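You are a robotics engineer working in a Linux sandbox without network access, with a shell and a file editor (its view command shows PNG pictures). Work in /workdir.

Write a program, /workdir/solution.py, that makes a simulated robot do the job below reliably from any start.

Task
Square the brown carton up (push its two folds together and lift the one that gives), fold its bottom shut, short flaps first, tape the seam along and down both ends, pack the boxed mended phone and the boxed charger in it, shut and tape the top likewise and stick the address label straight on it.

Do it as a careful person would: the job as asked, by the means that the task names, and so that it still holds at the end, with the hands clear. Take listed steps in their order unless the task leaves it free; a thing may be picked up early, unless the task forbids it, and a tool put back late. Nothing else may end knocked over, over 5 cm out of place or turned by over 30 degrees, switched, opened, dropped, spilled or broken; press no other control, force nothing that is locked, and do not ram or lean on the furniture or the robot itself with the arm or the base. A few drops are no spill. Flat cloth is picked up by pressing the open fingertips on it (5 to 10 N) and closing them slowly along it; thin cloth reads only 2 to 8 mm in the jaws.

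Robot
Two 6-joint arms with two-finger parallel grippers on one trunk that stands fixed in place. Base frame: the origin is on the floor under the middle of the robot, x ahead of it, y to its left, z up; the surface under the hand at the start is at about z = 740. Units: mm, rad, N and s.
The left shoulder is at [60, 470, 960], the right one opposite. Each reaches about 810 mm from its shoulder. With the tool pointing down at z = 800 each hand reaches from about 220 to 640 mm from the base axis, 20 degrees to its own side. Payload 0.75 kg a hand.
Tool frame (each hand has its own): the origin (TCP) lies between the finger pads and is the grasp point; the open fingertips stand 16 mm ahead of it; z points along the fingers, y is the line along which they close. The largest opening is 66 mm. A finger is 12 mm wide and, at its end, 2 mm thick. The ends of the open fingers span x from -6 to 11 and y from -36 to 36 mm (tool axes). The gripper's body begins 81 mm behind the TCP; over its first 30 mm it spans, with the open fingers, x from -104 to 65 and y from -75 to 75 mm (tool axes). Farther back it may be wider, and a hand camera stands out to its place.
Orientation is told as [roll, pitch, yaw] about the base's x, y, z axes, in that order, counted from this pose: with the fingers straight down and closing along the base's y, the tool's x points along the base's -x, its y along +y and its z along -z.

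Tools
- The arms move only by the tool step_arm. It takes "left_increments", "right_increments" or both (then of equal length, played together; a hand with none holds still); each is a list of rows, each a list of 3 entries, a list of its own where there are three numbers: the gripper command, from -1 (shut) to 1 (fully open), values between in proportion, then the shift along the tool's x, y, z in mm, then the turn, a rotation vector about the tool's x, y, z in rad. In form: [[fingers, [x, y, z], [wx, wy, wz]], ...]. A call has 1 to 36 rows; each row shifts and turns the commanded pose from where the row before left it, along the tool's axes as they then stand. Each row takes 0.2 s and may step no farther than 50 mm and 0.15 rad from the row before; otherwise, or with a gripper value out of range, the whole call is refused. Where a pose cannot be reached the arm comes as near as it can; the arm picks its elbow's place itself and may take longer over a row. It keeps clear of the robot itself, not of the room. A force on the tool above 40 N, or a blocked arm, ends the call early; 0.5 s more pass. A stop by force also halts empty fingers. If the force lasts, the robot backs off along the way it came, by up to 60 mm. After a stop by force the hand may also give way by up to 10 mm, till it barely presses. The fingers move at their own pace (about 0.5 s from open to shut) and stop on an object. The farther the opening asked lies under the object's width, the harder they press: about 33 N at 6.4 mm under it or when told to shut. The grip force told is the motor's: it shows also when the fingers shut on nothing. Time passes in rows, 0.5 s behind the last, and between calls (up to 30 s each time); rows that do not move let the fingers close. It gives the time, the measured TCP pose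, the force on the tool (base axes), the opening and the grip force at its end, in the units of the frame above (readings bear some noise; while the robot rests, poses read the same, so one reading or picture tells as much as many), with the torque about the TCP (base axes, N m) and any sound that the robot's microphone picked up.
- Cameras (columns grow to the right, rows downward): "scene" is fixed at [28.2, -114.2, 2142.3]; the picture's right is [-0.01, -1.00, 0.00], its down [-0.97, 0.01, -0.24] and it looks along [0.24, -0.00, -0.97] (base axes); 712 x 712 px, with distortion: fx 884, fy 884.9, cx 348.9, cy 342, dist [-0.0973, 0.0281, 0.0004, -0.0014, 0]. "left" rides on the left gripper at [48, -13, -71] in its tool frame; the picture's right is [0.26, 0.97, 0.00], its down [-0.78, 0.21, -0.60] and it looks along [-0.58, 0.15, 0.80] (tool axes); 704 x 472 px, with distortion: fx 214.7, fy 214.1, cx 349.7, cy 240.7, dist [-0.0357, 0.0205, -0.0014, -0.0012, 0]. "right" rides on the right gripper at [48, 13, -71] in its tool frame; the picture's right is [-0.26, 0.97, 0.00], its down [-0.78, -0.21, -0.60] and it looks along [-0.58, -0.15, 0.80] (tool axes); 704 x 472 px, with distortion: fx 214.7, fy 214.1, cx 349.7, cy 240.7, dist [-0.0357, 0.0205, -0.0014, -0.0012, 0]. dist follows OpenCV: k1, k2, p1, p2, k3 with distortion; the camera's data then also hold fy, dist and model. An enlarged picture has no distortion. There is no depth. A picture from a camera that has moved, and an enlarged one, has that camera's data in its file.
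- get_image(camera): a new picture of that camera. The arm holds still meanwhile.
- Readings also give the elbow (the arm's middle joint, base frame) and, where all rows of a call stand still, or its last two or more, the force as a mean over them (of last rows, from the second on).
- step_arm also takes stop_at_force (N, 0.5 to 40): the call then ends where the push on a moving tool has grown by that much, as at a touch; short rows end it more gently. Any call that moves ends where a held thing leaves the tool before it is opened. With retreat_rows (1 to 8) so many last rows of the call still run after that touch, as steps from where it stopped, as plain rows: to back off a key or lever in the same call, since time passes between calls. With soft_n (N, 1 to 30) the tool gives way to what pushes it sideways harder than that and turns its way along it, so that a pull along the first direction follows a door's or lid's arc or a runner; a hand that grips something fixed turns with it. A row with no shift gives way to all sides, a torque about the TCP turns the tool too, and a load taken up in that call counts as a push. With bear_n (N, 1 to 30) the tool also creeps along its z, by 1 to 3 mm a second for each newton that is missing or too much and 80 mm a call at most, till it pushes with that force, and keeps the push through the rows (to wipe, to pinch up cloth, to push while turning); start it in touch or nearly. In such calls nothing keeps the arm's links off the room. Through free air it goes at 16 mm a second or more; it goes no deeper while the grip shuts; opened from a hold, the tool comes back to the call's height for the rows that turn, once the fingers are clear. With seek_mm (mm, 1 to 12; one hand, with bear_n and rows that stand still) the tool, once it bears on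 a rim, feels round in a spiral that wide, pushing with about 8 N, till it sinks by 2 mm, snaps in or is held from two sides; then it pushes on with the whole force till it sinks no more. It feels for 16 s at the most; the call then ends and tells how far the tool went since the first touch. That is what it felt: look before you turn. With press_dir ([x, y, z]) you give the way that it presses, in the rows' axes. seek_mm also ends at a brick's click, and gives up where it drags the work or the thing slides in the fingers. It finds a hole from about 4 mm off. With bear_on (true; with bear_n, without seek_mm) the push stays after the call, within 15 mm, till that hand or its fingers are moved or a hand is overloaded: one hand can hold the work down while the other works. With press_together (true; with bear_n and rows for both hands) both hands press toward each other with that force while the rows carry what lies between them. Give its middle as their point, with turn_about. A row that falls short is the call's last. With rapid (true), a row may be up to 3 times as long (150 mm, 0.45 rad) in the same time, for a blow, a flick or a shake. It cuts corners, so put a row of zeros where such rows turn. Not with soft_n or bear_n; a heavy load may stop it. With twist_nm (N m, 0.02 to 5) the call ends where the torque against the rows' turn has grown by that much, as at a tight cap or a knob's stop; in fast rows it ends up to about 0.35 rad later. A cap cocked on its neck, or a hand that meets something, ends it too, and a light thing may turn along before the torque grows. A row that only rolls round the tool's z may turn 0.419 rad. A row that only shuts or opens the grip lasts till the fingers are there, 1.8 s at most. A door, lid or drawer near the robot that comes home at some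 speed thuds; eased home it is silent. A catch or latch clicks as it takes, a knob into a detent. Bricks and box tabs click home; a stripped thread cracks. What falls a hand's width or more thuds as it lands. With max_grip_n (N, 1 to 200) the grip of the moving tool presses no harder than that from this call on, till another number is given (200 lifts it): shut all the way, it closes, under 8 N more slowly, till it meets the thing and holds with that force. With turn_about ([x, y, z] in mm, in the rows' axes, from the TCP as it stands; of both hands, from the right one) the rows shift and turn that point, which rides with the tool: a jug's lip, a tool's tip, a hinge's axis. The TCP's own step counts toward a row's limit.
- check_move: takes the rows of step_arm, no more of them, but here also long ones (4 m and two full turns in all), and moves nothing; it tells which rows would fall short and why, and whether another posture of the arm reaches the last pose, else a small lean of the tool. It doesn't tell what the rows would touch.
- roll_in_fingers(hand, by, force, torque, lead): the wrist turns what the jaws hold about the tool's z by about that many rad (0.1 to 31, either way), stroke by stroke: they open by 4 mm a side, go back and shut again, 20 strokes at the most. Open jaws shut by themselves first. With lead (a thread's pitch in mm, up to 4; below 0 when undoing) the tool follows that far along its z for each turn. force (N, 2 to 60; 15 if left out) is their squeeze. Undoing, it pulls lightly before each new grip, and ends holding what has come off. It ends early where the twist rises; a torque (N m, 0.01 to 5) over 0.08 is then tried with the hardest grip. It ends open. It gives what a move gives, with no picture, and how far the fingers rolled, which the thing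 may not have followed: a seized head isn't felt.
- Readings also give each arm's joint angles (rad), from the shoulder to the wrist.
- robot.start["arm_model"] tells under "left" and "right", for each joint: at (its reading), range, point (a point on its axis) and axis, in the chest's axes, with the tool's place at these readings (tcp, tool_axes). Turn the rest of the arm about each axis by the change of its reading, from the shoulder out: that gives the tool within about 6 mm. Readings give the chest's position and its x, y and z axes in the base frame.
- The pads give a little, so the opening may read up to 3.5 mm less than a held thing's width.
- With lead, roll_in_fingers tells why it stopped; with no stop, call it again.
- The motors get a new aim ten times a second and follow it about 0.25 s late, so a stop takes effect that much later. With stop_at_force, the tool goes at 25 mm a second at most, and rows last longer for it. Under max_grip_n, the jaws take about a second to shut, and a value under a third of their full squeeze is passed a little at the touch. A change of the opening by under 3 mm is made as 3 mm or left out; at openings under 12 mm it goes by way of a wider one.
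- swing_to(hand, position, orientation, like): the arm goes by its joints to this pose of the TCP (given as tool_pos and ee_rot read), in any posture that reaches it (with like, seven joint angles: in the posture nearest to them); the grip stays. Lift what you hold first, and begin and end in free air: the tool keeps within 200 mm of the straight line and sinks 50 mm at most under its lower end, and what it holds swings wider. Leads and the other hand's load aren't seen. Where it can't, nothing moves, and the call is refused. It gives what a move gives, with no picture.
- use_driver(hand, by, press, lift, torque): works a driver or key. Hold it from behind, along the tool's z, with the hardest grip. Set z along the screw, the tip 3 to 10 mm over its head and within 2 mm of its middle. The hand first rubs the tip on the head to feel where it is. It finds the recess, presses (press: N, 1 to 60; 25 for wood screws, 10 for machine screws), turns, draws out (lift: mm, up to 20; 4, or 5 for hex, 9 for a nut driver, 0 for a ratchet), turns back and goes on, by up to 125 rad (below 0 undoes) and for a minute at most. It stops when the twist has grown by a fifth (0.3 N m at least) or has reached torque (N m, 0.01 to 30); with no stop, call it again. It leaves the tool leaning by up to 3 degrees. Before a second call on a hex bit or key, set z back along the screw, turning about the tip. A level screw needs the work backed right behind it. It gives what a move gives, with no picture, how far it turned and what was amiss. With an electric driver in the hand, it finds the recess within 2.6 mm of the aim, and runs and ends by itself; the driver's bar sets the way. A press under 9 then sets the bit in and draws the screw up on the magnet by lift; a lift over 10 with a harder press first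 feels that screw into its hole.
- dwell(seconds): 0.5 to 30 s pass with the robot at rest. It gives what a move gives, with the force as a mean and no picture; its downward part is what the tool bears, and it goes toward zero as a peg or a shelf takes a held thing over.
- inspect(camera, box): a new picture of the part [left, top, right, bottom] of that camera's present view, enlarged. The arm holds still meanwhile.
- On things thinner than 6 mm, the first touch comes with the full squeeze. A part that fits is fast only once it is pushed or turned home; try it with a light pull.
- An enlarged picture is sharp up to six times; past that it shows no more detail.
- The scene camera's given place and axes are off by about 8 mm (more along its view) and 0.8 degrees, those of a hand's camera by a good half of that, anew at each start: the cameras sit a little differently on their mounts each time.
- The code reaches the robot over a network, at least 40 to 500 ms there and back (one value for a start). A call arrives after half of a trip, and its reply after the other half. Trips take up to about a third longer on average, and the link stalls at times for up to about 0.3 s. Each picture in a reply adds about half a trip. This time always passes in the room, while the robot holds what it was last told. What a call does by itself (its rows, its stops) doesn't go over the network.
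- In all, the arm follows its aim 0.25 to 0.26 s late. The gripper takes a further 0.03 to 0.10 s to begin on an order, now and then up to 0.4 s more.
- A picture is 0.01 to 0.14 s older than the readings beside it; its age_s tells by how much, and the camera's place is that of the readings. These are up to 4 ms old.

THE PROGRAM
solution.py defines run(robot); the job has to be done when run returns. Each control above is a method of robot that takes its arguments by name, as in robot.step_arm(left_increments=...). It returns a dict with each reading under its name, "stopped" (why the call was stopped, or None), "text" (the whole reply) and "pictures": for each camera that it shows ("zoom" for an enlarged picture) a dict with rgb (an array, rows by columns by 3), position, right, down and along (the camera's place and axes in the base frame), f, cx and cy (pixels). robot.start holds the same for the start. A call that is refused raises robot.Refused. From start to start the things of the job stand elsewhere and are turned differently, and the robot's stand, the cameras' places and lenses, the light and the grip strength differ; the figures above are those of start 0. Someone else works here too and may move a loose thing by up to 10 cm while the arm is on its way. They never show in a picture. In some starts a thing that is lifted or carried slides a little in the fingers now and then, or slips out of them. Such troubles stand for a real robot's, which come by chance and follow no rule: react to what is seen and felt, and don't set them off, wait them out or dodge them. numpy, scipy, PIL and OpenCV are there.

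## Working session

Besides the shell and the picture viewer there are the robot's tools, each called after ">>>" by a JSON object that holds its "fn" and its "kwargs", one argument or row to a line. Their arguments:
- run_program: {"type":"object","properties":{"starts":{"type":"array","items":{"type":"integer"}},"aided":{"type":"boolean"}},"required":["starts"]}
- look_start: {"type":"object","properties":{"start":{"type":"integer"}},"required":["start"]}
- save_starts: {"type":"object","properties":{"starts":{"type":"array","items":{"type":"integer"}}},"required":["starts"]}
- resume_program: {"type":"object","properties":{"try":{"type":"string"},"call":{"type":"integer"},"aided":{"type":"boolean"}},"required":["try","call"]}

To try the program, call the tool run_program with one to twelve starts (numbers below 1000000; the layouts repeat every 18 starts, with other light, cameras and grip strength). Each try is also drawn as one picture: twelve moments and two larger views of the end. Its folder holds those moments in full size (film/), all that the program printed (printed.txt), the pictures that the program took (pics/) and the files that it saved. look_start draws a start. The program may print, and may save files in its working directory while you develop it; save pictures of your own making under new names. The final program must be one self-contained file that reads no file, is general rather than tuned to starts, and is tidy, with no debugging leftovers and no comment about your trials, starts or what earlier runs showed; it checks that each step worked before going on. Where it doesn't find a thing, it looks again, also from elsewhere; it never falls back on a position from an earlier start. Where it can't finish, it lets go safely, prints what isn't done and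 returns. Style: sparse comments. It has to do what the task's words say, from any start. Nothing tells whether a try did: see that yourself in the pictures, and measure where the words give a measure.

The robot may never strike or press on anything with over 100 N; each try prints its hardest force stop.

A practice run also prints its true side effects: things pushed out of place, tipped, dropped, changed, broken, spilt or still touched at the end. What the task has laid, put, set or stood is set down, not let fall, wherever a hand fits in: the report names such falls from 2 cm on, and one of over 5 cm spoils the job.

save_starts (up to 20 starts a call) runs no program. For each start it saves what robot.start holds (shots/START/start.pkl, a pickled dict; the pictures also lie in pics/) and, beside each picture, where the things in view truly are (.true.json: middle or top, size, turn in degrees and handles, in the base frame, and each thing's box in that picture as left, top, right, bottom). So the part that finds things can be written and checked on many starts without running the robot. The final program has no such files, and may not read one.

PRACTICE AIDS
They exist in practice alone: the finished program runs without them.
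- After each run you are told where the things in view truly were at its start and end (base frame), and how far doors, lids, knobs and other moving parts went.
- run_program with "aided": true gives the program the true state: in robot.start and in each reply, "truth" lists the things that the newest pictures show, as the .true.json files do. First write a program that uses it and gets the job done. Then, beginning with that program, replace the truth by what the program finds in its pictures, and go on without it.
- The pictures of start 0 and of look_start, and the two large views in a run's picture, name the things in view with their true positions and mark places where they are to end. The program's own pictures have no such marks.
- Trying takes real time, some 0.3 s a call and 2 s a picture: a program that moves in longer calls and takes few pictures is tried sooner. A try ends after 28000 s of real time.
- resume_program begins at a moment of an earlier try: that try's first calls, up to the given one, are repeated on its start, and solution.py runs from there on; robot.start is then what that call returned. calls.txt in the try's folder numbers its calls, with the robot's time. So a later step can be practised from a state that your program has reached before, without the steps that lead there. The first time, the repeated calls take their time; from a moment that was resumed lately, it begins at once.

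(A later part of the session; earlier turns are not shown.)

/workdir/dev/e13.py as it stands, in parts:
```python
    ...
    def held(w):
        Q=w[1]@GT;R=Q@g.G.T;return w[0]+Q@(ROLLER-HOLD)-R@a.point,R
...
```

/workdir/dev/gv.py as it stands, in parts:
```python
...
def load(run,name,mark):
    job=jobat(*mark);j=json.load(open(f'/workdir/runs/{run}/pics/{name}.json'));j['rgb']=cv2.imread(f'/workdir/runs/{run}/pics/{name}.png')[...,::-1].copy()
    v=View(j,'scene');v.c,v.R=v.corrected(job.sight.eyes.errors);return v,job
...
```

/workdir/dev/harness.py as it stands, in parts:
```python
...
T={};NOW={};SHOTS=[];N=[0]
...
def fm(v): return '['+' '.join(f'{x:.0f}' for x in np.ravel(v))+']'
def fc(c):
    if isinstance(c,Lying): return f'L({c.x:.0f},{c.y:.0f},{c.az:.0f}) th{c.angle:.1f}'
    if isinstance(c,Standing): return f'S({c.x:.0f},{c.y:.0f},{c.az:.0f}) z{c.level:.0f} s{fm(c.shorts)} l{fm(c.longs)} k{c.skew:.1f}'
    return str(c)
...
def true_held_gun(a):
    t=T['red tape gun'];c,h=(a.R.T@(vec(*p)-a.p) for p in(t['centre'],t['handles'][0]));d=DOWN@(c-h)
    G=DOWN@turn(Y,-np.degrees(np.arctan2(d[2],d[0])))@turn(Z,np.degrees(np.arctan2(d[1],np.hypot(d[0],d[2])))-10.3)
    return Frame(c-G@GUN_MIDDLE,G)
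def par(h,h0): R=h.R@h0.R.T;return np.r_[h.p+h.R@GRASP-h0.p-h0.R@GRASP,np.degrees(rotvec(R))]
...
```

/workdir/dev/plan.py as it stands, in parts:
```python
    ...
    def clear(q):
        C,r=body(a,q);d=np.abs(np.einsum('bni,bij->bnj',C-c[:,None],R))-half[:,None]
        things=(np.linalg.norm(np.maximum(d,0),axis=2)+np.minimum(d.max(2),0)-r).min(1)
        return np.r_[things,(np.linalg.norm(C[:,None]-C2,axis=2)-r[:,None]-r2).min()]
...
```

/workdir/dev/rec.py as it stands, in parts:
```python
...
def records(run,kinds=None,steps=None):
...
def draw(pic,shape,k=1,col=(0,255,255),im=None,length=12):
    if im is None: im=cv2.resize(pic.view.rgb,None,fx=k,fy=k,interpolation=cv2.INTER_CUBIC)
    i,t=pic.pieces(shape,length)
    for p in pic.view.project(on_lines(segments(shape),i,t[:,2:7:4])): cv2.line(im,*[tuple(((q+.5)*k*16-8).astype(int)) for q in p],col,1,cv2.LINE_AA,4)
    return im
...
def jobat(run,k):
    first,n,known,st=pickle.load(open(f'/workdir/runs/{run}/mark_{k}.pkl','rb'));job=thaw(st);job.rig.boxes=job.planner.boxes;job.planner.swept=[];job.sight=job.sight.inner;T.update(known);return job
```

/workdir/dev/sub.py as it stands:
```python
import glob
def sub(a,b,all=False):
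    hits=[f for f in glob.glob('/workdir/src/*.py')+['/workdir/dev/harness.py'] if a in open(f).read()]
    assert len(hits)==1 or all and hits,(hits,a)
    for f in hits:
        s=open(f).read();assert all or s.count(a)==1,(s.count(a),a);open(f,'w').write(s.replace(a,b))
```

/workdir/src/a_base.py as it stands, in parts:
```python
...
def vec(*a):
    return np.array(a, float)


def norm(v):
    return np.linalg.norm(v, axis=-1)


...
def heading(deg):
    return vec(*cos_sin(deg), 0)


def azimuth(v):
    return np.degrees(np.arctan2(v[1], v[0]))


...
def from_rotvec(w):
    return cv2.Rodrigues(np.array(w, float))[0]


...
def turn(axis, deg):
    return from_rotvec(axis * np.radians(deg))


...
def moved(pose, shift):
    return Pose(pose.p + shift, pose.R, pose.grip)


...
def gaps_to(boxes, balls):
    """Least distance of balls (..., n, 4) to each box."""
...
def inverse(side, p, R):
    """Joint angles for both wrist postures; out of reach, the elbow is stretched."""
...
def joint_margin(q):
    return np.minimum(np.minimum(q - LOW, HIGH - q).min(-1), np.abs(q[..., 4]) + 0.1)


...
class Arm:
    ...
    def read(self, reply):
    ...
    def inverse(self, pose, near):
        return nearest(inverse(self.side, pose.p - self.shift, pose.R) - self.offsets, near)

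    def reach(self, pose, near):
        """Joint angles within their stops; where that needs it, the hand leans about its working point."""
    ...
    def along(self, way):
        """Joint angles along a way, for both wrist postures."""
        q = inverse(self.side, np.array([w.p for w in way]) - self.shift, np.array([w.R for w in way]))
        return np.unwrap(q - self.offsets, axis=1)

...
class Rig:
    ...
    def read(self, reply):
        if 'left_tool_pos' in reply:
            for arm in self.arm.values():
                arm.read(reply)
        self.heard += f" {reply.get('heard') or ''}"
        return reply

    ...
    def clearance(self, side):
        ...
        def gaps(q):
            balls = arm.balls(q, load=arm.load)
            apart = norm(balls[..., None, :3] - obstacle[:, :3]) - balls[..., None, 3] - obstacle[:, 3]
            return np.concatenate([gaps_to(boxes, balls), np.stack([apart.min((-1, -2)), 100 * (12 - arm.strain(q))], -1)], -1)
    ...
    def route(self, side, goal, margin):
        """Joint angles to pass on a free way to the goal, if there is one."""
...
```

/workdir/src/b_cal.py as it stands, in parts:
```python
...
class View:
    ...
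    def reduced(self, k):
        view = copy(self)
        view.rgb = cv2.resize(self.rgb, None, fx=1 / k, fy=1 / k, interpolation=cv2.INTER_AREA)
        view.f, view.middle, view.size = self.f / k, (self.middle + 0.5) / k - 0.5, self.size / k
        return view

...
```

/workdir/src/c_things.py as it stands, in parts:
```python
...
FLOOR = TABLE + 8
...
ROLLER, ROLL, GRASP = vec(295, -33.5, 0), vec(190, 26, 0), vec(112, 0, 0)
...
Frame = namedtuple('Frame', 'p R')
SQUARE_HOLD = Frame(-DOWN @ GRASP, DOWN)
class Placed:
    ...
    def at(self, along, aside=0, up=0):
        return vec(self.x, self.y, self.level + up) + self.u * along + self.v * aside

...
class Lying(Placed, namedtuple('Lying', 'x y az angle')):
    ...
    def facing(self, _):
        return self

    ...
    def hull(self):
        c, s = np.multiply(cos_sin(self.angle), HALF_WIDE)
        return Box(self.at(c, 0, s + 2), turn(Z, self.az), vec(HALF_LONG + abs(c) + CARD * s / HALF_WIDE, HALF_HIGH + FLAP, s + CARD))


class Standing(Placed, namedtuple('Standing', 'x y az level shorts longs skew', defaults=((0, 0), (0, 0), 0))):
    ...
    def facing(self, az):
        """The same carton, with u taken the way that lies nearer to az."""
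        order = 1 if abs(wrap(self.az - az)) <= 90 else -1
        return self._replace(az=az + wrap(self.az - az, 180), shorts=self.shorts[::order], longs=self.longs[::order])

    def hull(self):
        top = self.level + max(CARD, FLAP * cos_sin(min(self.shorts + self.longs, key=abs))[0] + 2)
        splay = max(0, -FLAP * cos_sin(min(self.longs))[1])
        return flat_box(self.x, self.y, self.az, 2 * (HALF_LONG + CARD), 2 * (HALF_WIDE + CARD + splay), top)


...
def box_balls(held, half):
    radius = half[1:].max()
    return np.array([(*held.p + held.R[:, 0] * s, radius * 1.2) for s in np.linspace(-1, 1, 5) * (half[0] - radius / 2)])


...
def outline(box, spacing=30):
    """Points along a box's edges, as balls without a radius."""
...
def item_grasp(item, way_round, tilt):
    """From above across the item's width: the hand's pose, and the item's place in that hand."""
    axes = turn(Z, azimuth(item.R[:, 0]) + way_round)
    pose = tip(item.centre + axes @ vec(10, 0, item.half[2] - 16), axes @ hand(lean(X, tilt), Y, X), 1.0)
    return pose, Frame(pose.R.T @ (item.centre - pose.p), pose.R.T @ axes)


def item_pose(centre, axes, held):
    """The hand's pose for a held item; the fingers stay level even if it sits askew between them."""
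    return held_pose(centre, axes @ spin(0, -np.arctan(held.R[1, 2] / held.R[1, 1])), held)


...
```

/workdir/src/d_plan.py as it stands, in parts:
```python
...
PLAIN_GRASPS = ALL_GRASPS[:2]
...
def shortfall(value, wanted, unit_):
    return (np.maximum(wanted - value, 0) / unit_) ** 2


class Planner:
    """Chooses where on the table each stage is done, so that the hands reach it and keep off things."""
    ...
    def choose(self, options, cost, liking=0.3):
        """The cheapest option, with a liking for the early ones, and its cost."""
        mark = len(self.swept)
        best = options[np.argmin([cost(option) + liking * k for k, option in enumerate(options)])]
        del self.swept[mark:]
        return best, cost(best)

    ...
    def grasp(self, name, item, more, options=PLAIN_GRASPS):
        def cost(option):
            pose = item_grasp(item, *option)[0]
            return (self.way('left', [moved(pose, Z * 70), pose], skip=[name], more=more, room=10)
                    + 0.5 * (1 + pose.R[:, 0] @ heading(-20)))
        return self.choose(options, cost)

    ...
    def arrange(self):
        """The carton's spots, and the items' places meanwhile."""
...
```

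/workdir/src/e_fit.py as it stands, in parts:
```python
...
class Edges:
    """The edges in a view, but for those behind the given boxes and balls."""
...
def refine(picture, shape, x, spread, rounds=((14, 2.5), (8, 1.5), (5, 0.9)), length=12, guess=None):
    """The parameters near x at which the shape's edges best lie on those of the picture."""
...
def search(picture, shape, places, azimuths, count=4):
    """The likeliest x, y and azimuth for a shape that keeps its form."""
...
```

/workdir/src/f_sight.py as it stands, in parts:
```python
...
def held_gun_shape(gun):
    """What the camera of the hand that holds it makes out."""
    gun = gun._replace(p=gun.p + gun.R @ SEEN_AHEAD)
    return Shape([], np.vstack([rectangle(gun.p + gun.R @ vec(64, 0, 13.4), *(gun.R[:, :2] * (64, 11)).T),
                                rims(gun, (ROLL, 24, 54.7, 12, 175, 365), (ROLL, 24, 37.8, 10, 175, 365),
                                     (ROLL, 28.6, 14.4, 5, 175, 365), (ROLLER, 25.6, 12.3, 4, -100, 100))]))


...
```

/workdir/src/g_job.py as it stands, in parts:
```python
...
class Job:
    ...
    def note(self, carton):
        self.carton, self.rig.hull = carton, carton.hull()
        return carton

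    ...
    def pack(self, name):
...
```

```bash
cd /workdir; ls dev
```

```text
cal.py
cl.py
conf.py
design.py
e1.py
e10.py
e11.py
e12.py
e13.py
e14.py
e15.py
e16.py
e17.py
e18.py
e19.py
e2.py
e3.py
e4.py
e5.py
e6.py
e7.py
e8.py
e9.py
fake.py
fake2.py
fit1.py
fit2.py
fit3.py
fit4.py
fit5.py
geo.py
geo2.py
gv.py
h.py
harness.py
harness_truth.py.txt
known.py
lay.py
layouts.py
lib0.py
lib1.py
load.py
off.py
off2.py
plan.py
plans.py
rec.py
s1.py
s2.py
s3.py
s4.py
s5.py
s6.py
s7.py
s8.py
slips.py
sub.py
survey.py
t1.py
t10.py
t2.py
t3.py
t4.py
t44.py
t5.py
t6.py
t7.py
t8.py
t9.py
t_cal.py
t_cal2.py
tapelog.py
ti5.py
ti6.py
x1.py
x10.py
x11.py
x12.py
x2.py
x3.py
x5.py
x6.py
x7.py
x8.py
x9.py
```

```bash
cd /workdir && grep -h "SEE held_gun" runs/10[34]_*/*/log.txt runs/10[34]_*/log.txt 2>/dev/null | python3 -c "
import sys,re
import numpy as np
E=[]
for l in sys.stdin:
    m=re.search(r'roller err\[(.*?)\]',l)
    if m: E.append([float(x) for x in m.group(1).split()])
E=np.array(E);print(len(E),E.mean(0),E.std(0));print(np.sort(np.abs(E[:,[0,2]]).max(1))[-15:])
"; cd dev; cat > th5.py <<'E'
exec(open('off2.py').read())
rs=[r for r in records('104_start53',['held_gun'],[17])]
ims=[]
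for r in rs[1:5]:
    v=r['views'][0];arm=r['arm']['right'];T.clear();T.update(r['truth'])
    pic=Edges(v)
    def sh(h): return held_gun_shape(Frame(arm.p+arm.R@h.p,arm.R@h.R))
    im=draw(pic,sh(r['result']),2,(0,255,255));im=draw(pic,sh(r['args'][0]),2,(255,255,0),im)
    print(fm(par(r['args'][0],SQUARE_HOLD)),fm(par(r['result'],SQUARE_HOLD)))
    ims.append(im[:,200:1100])
cv2.imwrite('../pics/m.png',np.hstack(ims[2:4])[...,::-1])
E
python3 th5.py
```

```text
273 [ 0.61904762 -0.63369963  0.06593407] [3.81935545 2.82283335 1.37323071]
[ 7.  8.  8.  8.  8.  8.  8.  8.  8.  9. 10. 10. 11. 12. 14.]
[-1 0 4 0 -1 0] [-6 0 4 0 1 -0]
[-6 0 4 0 1 -0] [-5 -0 4 0 1 0]
[-5 -0 4 0 1 0] [-11 0 4 0 3 -1]
[-11 0 4 0 3 -1] [-20 0 9 0 -1 -2]
```

View /workdir/pics/m.png

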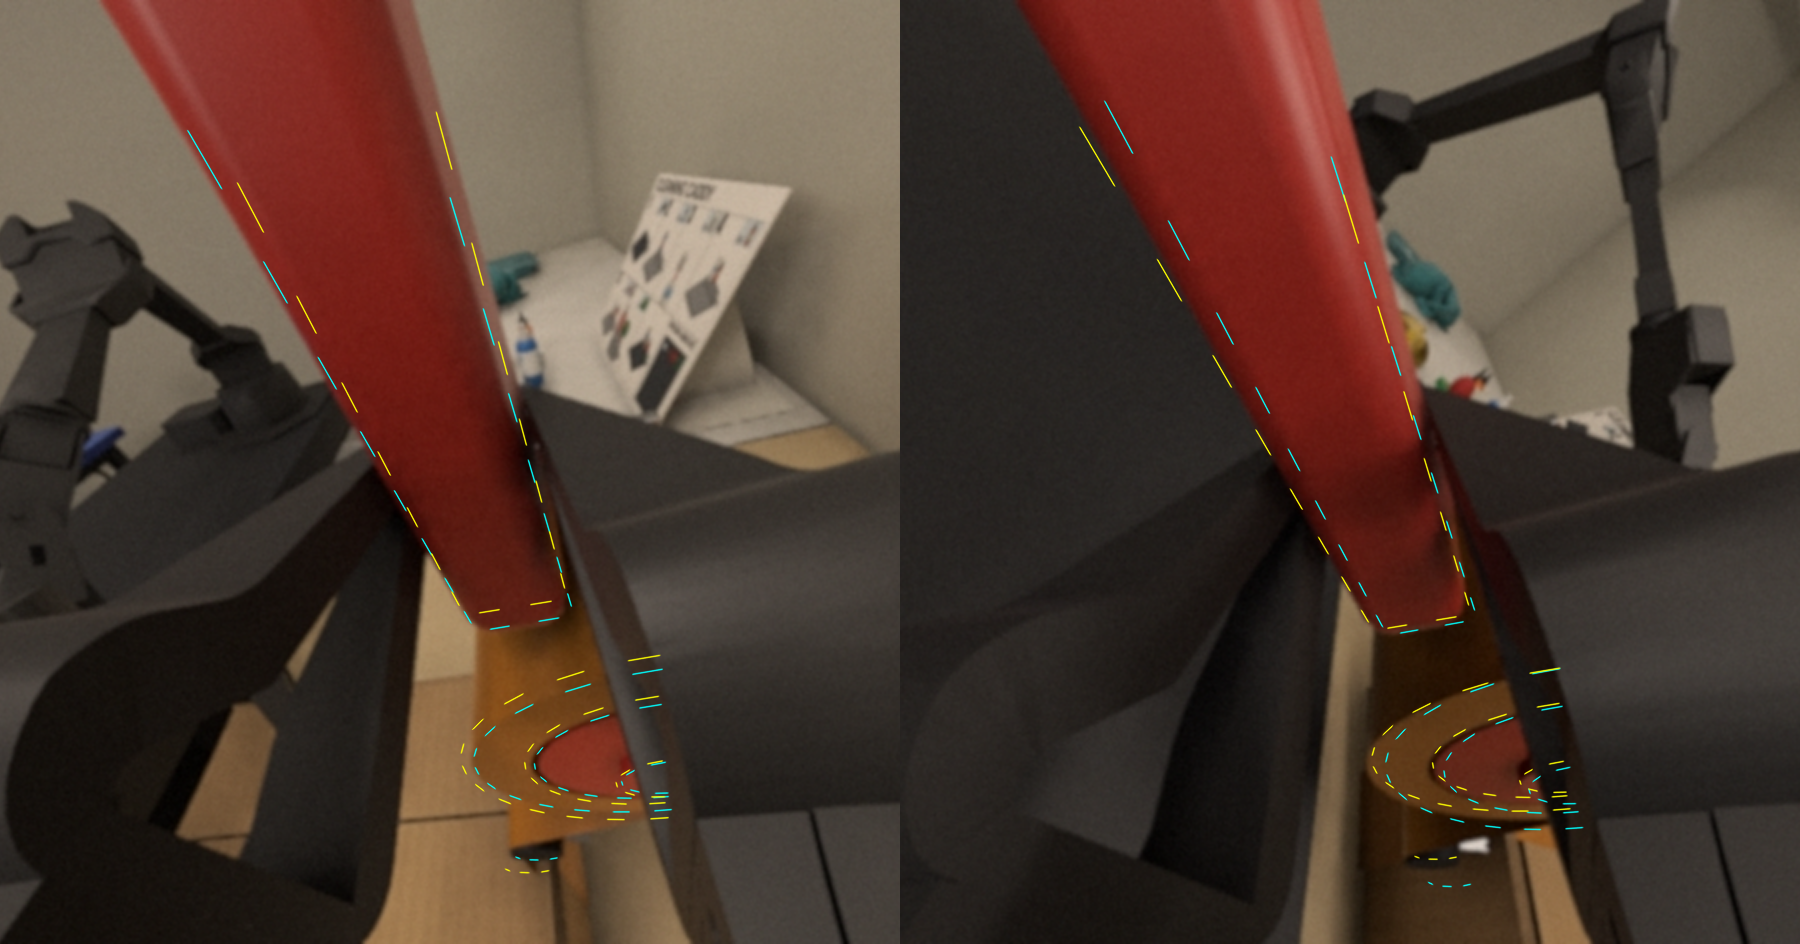

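```bash
cd /workdir/dev && cat > th6.py <<'E'
exec(open('off2.py').read())
r=[r for r in records('104_start53',['held_gun'],[17])][4]
v=r['views'][0];arm=r['arm']['right'];held=r['args'][0];spread=(6, 2, 6, 1, 4, 5)
coarse, fine = Edges(v.reduced(4)), Edges(v.reduced(2))
def make(*x):
    R = from_rotvec(np.radians(x[3:]));return Frame(R @ held.p + x[:3], R @ held.R)
def seen(*x):
    p, R = make(*x);return held_gun_shape(Frame(arm.p + arm.R @ p, arm.R @ R))
for dx, dz, pitch in product((0, -12, 12), (0, 12), (0, -10, 10)):
    start = vec(dx, 0, dz, 0, pitch, 0)
    c = refine(coarse, seen, start, spread, rounds=((10, 1.5), (5, 0.8)), length=10)
    fit = refine(fine, seen, c.x, spread, rounds=((6, 1.2), (4, 0.8)), length=7, guess=start)
    print(dx,dz,pitch,c.x.round(1),round(c.score,2),fit.x.round(1),round(fit.score,2),round(fit.weight,1))
fit = refine(fine, seen, np.zeros(6), spread, rounds=((6, 1.2), (4, 0.8)), length=7);print(fit)
fit = refine(fine, seen, np.zeros(6), spread, rounds=((4, 0.8),), length=7);print(fit)
E
python3 th6.py
```

```text
0 0 0 [ 0.4  0.4 -2.4 -0.   1.2  2.9] 0.62 [ 0.5  0.2 -0.6  0.1 -0.7  0.6] 0.55 19.6
0 0 -10 [  2.7  -1.2   1.5  -0.2 -12.2  -5.2] 0.49 [  5.7   2.1  -4.1  -0.4 -10.6  -4.7] 0.38 12.2
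0 0 10 [-3.8  0.1 -0.9  0.   5.2  4. ] 0.59 [-3.2  0.5 -1.2  0.3  3.8  3.1] 0.51 15.2
0 12 0 [-2.2 -0.3  1.  -0.  -1.2 -0. ] 0.51 [ 0.6  0.1 -0.6  0.2 -0.6  0.7] 0.55 19.3
0 12 -10 [-1.  -1.5  3.4 -0.  -8.2 -3.8] 0.5 [-8.  -3.   6.1 -0.3 -4.2 -1.4] 0.52 19.5
0 12 10 [-7.2  0.1  1.   0.2  6.3  3.4] 0.56 [ 0.1  0.4 -0.9 -0.1 -0.   0.9] 0.53 16.6
-12 0 0 [-3.9  0.5 -1.2  0.1  3.   2.9] 0.59 [ 0.3  0.3 -0.9 -0.1 -0.4  0.9] 0.53 18.0
-12 0 -10 [-18.3   1.1  -2.4  -0.2 -11.4  -4.6] 0.54 [-13.1   2.9  -5.2   0.2  -8.8  -3.7] 0.41 13.5
-12 0 10 [-10.6  -0.4   2.2  -0.1   7.7   4.1] 0.57 [-5.1 -0.2  0.5  0.4  2.5  2.1] 0.57 17.5
-12 12 0 [-11.2  -3.4   7.2  -0.2  -2.7  -1.1] 0.51 [-8.9 -3.2  6.3 -0.7 -4.  -1.2] 0.58 21.9
-12 12 -10 [-7.1 -2.7  5.7 -0.  -5.  -2. ] 0.53 [-9.4 -3.3  6.4 -0.3 -3.9 -1. ] 0.56 20.9
-12 12 10 [-14.3  -1.3   4.4  -0.1   8.4   4.6] 0.59 [-5.6  0.1 -0.2 -0.   3.9  3.1] 0.52 15.1
12 0 0 [ 4.5  0.8 -3.8 -0.   0.4  3. ] 0.55 [ 1.3  0.4 -0.8 -0.6 -0.7  0.6] 0.55 19.6
12 0 -10 [ 9.3  1.3 -3.5  0.  -9.2 -3.3] 0.44 [  9.5   1.6  -3.3   0.1 -10.2  -4.7] 0.34 10.2
12 0 10 [10.2  0.7 -1.8 -0.   6.   4. ] 0.54 [13.1  1.  -2.9 -0.1  4.3  3.6] 0.44 12.5
12 12 0 [ 8.3 -3.4  6.7 -0.3 -3.7 -1.7] 0.47 [11.7 -3.6  6.  -0.7 -5.1 -1.6] 0.44 14.4
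12 12 -10 [10.6 -2.2  3.6 -0.1 -8.9 -4. ] 0.46 [ 4.2 -0.2  0.4  0.2 -3.9 -1.4] 0.45 15.9
12 12 10 [ 7.5  0.4 -0.5  0.   6.5  3.9] 0.51 [ 4.5  0.1 -0.7  0.1  6.4  4.3] 0.49 13.6
Fit(x=array([ 0.1,  0.1, -0.4, -0. , -0.6,  0.7]), score=np.float64(0.5393332346840503), weight=np.float64(18.845328203570617))
Fit(x=array([ 0.3,  0.2, -0.5, -0.2, -0.6,  0.6]), score=np.float64(0.532326066778875), weight=np.float64(18.148629405722623))
```

```bash
cd /workdir/dev && cat > th7.py <<'E'
exec(open('off2.py').read())
import sys
runs=sorted(os.path.basename(d) for p in sys.argv[2:] for d in glob.glob('/workdir/runs/'+p))
out=[]
for run in runs:
    for r in records(run,['held_gun']):
        if r['result'] is None or 'red tape gun' not in r['truth']: continue
        T.clear();T.update(r['truth'])
        v=r['views'][0];arm=r['arm']['right'];held=r['args'][0];spread=(6, 2, 6, 1, 4, 5)
        coarse, fine = Edges(v.reduced(4)), Edges(v.reduced(2))
        def make(*x):
            R = from_rotvec(np.radians(x[3:]));return Frame(R @ held.p + x[:3], R @ held.R)
        def seen(*x):
            p, R = make(*x);return held_gun_shape(Frame(arm.p + arm.R @ p, arm.R @ R))
        t=true_held_gun(arm);rows=[]
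        for dx, dz, pitch in product((0, -12, 12), (0, 12), (0, -10, 10)):
            start = vec(dx, 0, dz, 0, pitch, 0)
            c = refine(coarse, seen, start, spread, rounds=((10, 1.5), (5, 0.8)), length=10)
            fit = refine(fine, seen, c.x, spread, rounds=((6, 1.2), (4, 0.8)), length=7, guess=start)
            h=make(*fit.x*(vec(*spread)>2))
            rows.append([*fit.x,fit.score,fit.weight,*(h.p+h.R@ROLLER-t.p-t.R@ROLLER)])
        out.append((run,r['i'],np.array(rows)))
pickle.dump(out,open(sys.argv[1],'wb'))
E
(python3 th7.py /tmp/a.pkl '103*' '10[01]*' &  python3 th7.py /tmp/b.pkl '104*' '098*' '087*'; wait) 2>&1 | tail -3
cat > th8.py <<'E'
import pickle,numpy as np
D=pickle.load(open('/tmp/a.pkl','rb'))+pickle.load(open('/tmp/b.pkl','rb'))
sp=np.array((6,2,6,1,4,5.))
def ev(name,f,margin):
    E=[]
    for run,i,rows in D:
        w=f(rows);b=0
        for k in range(len(rows)):
            if w[k]>w[b]+margin: b=k
        E.append(rows[b,8:11])
    E=np.array(E);runs=np.array([d[0] for d in D])
    for r in set(runs): E[runs==r]-=np.median(E[runs==r],0)
    e=np.abs(E).max(1);print(name,margin,len(e),'rms',np.sqrt((E**2).mean(0)).round(2),'>6',(e>6).sum(),'>8',(e>8).sum(),'>11',(e>11).sum(),np.sort(e)[-6:].round())
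    return e
for m in (2,1,0):
    ev('now',lambda r:r[:,7],m)
    for k in (0.25,.5,1): ev(f'dy{k}',lambda r:r[:,7]-k*r[:,1]**2,m)
    for k in (.25,.5,1): ev(f'all{k}',lambda r:r[:,7]-k*((r[:,:6]/sp)**2).sum(1),m)
    for k in (1,2): ev(f'norm{k}',lambda r:r[:,7]-k*np.linalg.norm(r[:,:6]/sp,axis=1),m)
    ev(f'dy+norm',lambda r:r[:,7]-.3*r[:,1]**2-np.linalg.norm(r[:,:6]/sp,axis=1),m)
E
python3 th8.py
```

```text
now 2 466 rms [2.43 2.06 1.89] >6 22 >8 8 >11 3 [ 9.  9. 10. 11. 12. 13.]
dy0.25 2 466 rms [2.31 1.99 1.85] >6 18 >8 6 >11 2 [ 8.  8.  9.  9. 11. 13.]
dy0.5 2 466 rms [2.31 1.99 1.85] >6 18 >8 6 >11 2 [ 8.  8.  9.  9. 11. 13.]
dy1 2 466 rms [2.34 1.99 1.86] >6 20 >8 7 >11 2 [ 8.  8.  9.  9. 11. 13.]
all0.25 2 466 rms [2.3  1.99 1.85] >6 18 >8 6 >11 2 [ 8.  8.  9.  9. 11. 13.]
all0.5 2 466 rms [2.29 2.   1.95] >6 19 >8 7 >11 3 [ 8.  9.  9. 11. 13. 13.]
all1 2 466 rms [2.34 2.01 2.17] >6 21 >8 9 >11 4 [ 9.  9. 11. 13. 13. 20.]
norm1 2 466 rms [2.3  1.99 1.86] >6 18 >8 6 >11 2 [ 8.  8.  9.  9. 11. 13.]
norm2 2 466 rms [2.32 2.   1.96] >6 21 >8 8 >11 3 [ 8.  9.  9. 11. 13. 13.]
dy+norm 2 466 rms [2.29 1.99 1.95] >6 20 >8 7 >11 3 [ 8.  9.  9. 11. 13. 13.]
now 1 466 rms [2.68 2.09 1.88] >6 28 >8 15 >11 5 [11. 12. 12. 12. 13. 16.]
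dy0.25 1 466 rms [2.32 1.99 1.83] >6 21 >8 8 >11 2 [ 8.  8.  9.  9. 12. 13.]
dy0.5 1 466 rms [2.31 2.   1.85] >6 20 >8 8 >11 2 [ 8.  8.  9.  9. 12. 13.]
dy1 1 466 rms [2.32 2.01 1.84] >6 21 >8 8 >11 2 [ 8.  8.  9.  9. 11. 13.]
all0.25 1 466 rms [2.28 1.99 1.85] >6 19 >8 7 >11 2 [ 8.  8.  8.  9. 12. 13.]
all0.5 1 466 rms [2.29 1.99 1.85] >6 20 >8 7 >11 2 [ 8.  8.  8.  9. 12. 13.]
all1 1 466 rms [2.29 2.01 2.16] >6 21 >8 9 >11 4 [ 8.  9. 12. 13. 13. 20.]
norm1 1 466 rms [2.28 1.99 1.85] >6 19 >8 7 >11 2 [ 8.  8.  8.  9. 12. 13.]
norm2 1 466 rms [2.27 1.99 1.86] >6 20 >8 7 >11 2 [ 8.  8.  8.  9. 12. 13.]
dy+norm 1 466 rms [2.26 2.   1.85] >6 19 >8 7 >11 2 [ 8.  8.  8.  9. 12. 13.]
now 0 466 rms [2.84 2.14 1.95] >6 31 >8 19 >11 5 [11. 11. 12. 13. 16. 17.]
dy0.25 0 466 rms [2.43 2.07 1.93] >6 24 >8 15 >11 2 [ 9. 10. 10. 11. 12. 13.]
dy0.5 0 466 rms [2.34 2.04 1.89] >6 21 >8 12 >11 2 [ 9.  9.  9. 11. 12. 13.]
dy1 0 466 rms [2.38 2.05 1.98] >6 25 >8 13 >11 3 [ 9.  9. 11. 12. 12. 13.]
all0.25 0 466 rms [2.42 2.07 1.94] >6 23 >8 14 >11 3 [ 9. 10. 11. 11. 12. 13.]
all0.5 0 466 rms [2.27 2.03 1.9 ] >6 20 >8 10 >11 2 [ 9.  9.  9. 11. 12. 13.]
all1 0 466 rms [2.28 2.06 2.23] >6 21 >8 12 >11 4 [ 9. 11. 11. 12. 13. 21.]
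norm1 0 466 rms [2.27 2.03 1.91] >6 18 >8 10 >11 2 [ 9.  9.  9. 11. 11. 12.]
norm2 0 466 rms [2.25 2.04 1.87] >6 17 >8 9 >11 2 [ 9.  9.  9. 11. 11. 12.]
dy+norm 0 466 rms [2.26 2.04 1.91] >6 18 >8 10 >11 2 [ 9.  9.  9. 11. 11. 12.]
```

```bash
cd /workdir && python3 - <<'E'
import sys; sys.path.insert(0,'dev')
from sub import sub
sub("""            best = fit if fit.weight > best.weight + 2 else best
""","""            fit = fit._replace(weight=fit.weight - norm(fit.x / spread))
            best = fit if fit.weight > best.weight + 2 else best
""")
E
cd dev; cat > t48.py <<'E'
exec(open('off2.py').read())
job=jobat('104_start48',12);rig=job.rig;arm=job.left;p=job.planner
item=rig.boxes['charger'];print(item.centre,azimuth(item.R[:,0]),fc(job.carton))
carton=job.note(job.carton.facing(-90))
for o in PLAIN_GRASPS: print(o,p.grasp('charger',item,[rig.hull],[o])[1])
g=p.grasp('charger',item,[rig.hull])[0];at,held=item_grasp(item,*g)
way=[moved(at,Z*70),at];q=max(arm.along(way),key=lambda q: min(joint_margin(q).min(), 0.25) - 0.01 * np.abs(q[0] - arm.q_aim).sum())
arm.q_aim=arm.reach(moved(at,Z*30),q[1]);arm.load=box_balls(held,item.half);arm.aim=moved(at,Z*30)._replace(grip=-1.)
height=FLOOR+15-carton.level
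def pose(along, up, tilt=0): return item_pose(carton.at(along, 1, height + up), turn(carton.v, -tilt) @ turn(Z, carton.az + 90), held)
way=[pose(-18,190),pose(38,12,6)];qs=arm.along(way);print([joint_margin(q).min() for q in qs])
q=max(qs,key=lambda q: min(joint_margin(q).min(), 0.25) - 0.01 * np.abs(q[0] - arm.q_aim).sum());goal=q[0]
print(arm.q_aim.round(2),goal.round(2))
names=['table','hull']+list(rig.boxes)+['arm','strain'];gaps=rig.clearance('left')
print(names)
for up in (0,20,40,80,120,160,200): qq=arm.inverse(moved(at,Z*(30+up)),arm.q_aim);print(up,gaps(qq).round(),joint_margin(qq).round(2),qq.round(2))
print(gaps(goal).round())
for m in (30,15,4): w=rig.route('left',goal,m);print(m,w and np.round(w,2))
E
python3 t48.py
```

```text
[509.6  73.3 755. ] -30.124844183331003 S(327,-17,91) z842 s[1 1] l[-19 -17] k-2.7
(0, 12) 0.5503593524466929
(180, 12) 38.37199191306404
[np.float64(0.28533956492385437), np.float64(0.14366769134029855)]
[-0.8  1.   0.9  0.1  1.1 -0.2] [-1.1  0.6  0.9  0.2  1.5 -1.1]
['table', 'hull', 'platform', 'leaflet', 'feeder', 'label', 'gun', 'roll', 'charger', 'phone', 'arm', 'strain']
0 [ 15.   6. 134. 160.   7.   1. 561. 508. -15.  22. 616. 199.] 0.25 [-0.8  1.   0.9  0.1  1.1 -0.2]
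20 [ 35.   6. 137. 165.   7. -13. 566. 511.   5.  24. 611. 202.] 0.28 [-0.8  0.9  0.9  0.1  1.1 -0.2]
40 [ 55.   6. 140. 172.   8. -11. 571. 516.  25.  33. 605. 204.] 0.31 [-0.8  0.9  0.9  0.1  1.2 -0.2]
80 [ 95.  19. 144. 187.  32.  23. 579. 526.  65.  61. 591. 208.] 0.34 [-0.8  0.9  0.8  0.1  1.3 -0.2]
120 [135.  25. 145. 202.  67.  61. 584. 533. 105.  96. 576. 209.] 0.32 [-0.8  0.9  0.7  0.1  1.4 -0.2]
160 [175.  30. 141. 217. 105. 101. 593. 542. 145. 134. 563. 204.] 0.12 [-0.8  0.9  0.5  0.1  1.6 -0.2]
200 [212.  49. 132. 239. 143. 139. 608. 557. 182. 168. 555. 205.] -0.16 [-0.8  1.   0.2  0.1  1.8 -0.2]
[183.   3. 140. 344. 202. 200. 561. 504. 192. 199. 423. 307.]
30 []
15 []
4 []
```

```bash
cd /workdir && python3 - <<'E'
import sys; sys.path.insert(0,'dev')
from sub import sub
sub("""                    + 0.5 * (1 + pose.R[:, 0] @ heading(-20)))
        return self.choose(options, cost)""","""                    + 0.5 * (1 + pose.R[:, 0] @ heading(-20)) + overhung)
        overhung = shortfall(gaps_to([self.boxes['label']], outline(item._replace(centre=item.centre + Z * 50), 15))[0], 15, 6)
        return self.choose(options, cost)""")
E
cd dev; cat > tp3.py <<'E'
exec(open('off2.py').read())
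import sys
for d in sorted(glob.glob('/workdir/runs/'+sys.argv[1])):
    run=os.path.basename(d);job=jobat(run,1);p=job.planner;lay=p.layout
    ov=[gaps_to([lay.boxes['label']], outline(b._replace(centre=b.centre + Z * 50), 15))[0] for b in (*lay.items.values(),*job.places.values())]
    print(run,fm(ov),end=' ')
    if min(ov)<15:
        q=Planner(job.rig,lay);spots,places=q.arrange()
        print([(n,fm(job.places[n].centre[:2]),fm(places[n].centre[:2]),round(q.grasp(n,places[n],[spots.pack.hull()])[1],1)) for n in places],end='')
    print()
E
python3 tp3.py '103*' & python3 tp3.py '104*' > /tmp/o; wait; cat /tmp/o
```

```text
103_start35 [69 181 42 154] 
103_start36 [41 229 41 184] 
103_start37 [141 18 154 18] 
103_start38 [24 213 12 153] [('charger', '[420 300]', '[420 315]', np.float64(0.0)), ('phone', '[270 330]', '[270 330]', np.float64(0.1))]
103_start39 [25 137 25 107] 
103_start40 [28 55 73 36] 
103_start41 [139 116 146 134] 
103_start42 [58 94 162 23] 
103_start43 [25 124 64 47] 
103_start44 [146 36 183 21] 
103_start45 [39 201 59 172] 
103_start46 [115 74 91 90] 
104_start42 [58 94 162 23] 
104_start47 [18 90 18 134] 
104_start48 [53 173 5 51] [('charger', '[510 75]', '[510 75]', np.float64(4.1)), ('phone', '[510 165]', '[510 165]', np.float64(0.0))]
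104_start49 [23 163 10 92] [('charger', '[405 360]', '[405 375]', np.float64(0.0)), ('phone', '[270 330]', '[270 330]', np.float64(0.0))]
104_start50 [109 89 1 111] [('charger', '[420 240]', '[420 270]', np.float64(0.0)), ('phone', '[285 285]', '[285 285]', np.float64(0.0))]
104_start51 [103 10 237 42] [('charger', '[450 375]', '[450 375]', np.float64(0.0)), ('phone', '[465 195]', '[465 195]', np.float64(0.0))]
104_start52 [71 67 95 68] 
104_start53 [69 181 41 155] 
```

```bash
cd /workdir/dev; cat > tp4.py <<'E'
exec(open('off2.py').read())
job=jobat('104_start48',1);lay=job.planner.layout
p=Planner(job.rig,lay);spots,places=p.arrange()
print([fc(s) for s in spots]);p.boxes['phone']=places['phone'];name='charger';item=lay.items[name];carton=spots.pack
others=[box for other, box in p.boxes.items() if other != name];out=[]
for x, y, az in product(range(210, 560, 15), range(60, 480, 15), (0, -30, -60, -90, 30, 60)):
    place=item._replace(centre=vec(x, y, item.centre[2]), R=turn(Z, az))
    needs = [place._replace(half=half) for half in (place.half + 7, vec(25, 50, place.half[2]))]
    if gaps_to(needs, lay.clutter).min() > 2:
        c=[norm(place.centre - item.centre) / 100,shortfall(gaps_to(others, np.vstack([outline(box, 15) for box in needs])), 15, 6).sum(),shortfall(gaps_to([place], p.room)[0], 20, 12)]
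        if sum(c)<20: c.append(p.grasp(name, place, [carton.hull()])[1]);out.append((sum(c),x,y,az,*c))
print(np.array(sorted(out)[:14]).round(1))
E
python3 tp4.py; cd ..; python3 - <<'E'
import cv2
im=cv2.imread('/workdir/runs/104_start48/film.png');cv2.imwrite('/workdir/pics/m.png',cv2.resize(im[:400],None,fx=1.4,fy=1.4))
E
```

```text
['L(365,-120,-90) th2.0', 'S(380,-110,-90) z916 s[0 0] l[0 0] k0.0', 'S(375,-150,2) z916 s[0 0] l[0 0] k0.0', 'S(375,-150,2) z916 s[90 90] l[90 90] k0.0', 'S(390,-130,2) z842 s[0 0] l[0 0] k0.0', 'S(330,-20,-90) z842 s[0 0] l[-20 -20] k0.0', 'S(395,-160,-2) z842 s[0 0] l[0 0] k0.0']
[[  6.4 345.  165.   30.    2.5   0.    1.4   2.5]
 [  6.6 360.  165.  -30.    2.4   0.    2.5   1.7]
 [  6.9 315.  165.  -30.    2.6   0.    2.6   1.7]
 [  7.7 315.  165.   30.    2.6   0.    2.5   2.5]
 [  7.7 360.  165.   30.    2.4   0.    2.8   2.5]
 [  7.8 330.  165.   30.    2.5   0.    2.8   2.5]
 [  8.  330.  165.  -30.    2.5   0.    3.8   1.7]
 [  8.6 330.  165.   60.    2.5   0.    2.8   3.3]
 [  8.7 315.  165.   60.    2.6   0.    2.8   3.3]
 [  8.7 375.  165.  -30.    2.3   2.2   2.5   1.7]
 [  8.8 345.  165.  -30.    2.5   0.    4.6   1.7]
 [  8.9 345.  165.   60.    2.5   0.    3.2   3.3]
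 [  9.5 375.  165.    0.    2.3   0.    0.5   6.7]
 [  9.5 360.  165.    0.    2.4   0.    0.5   6.7]]
```

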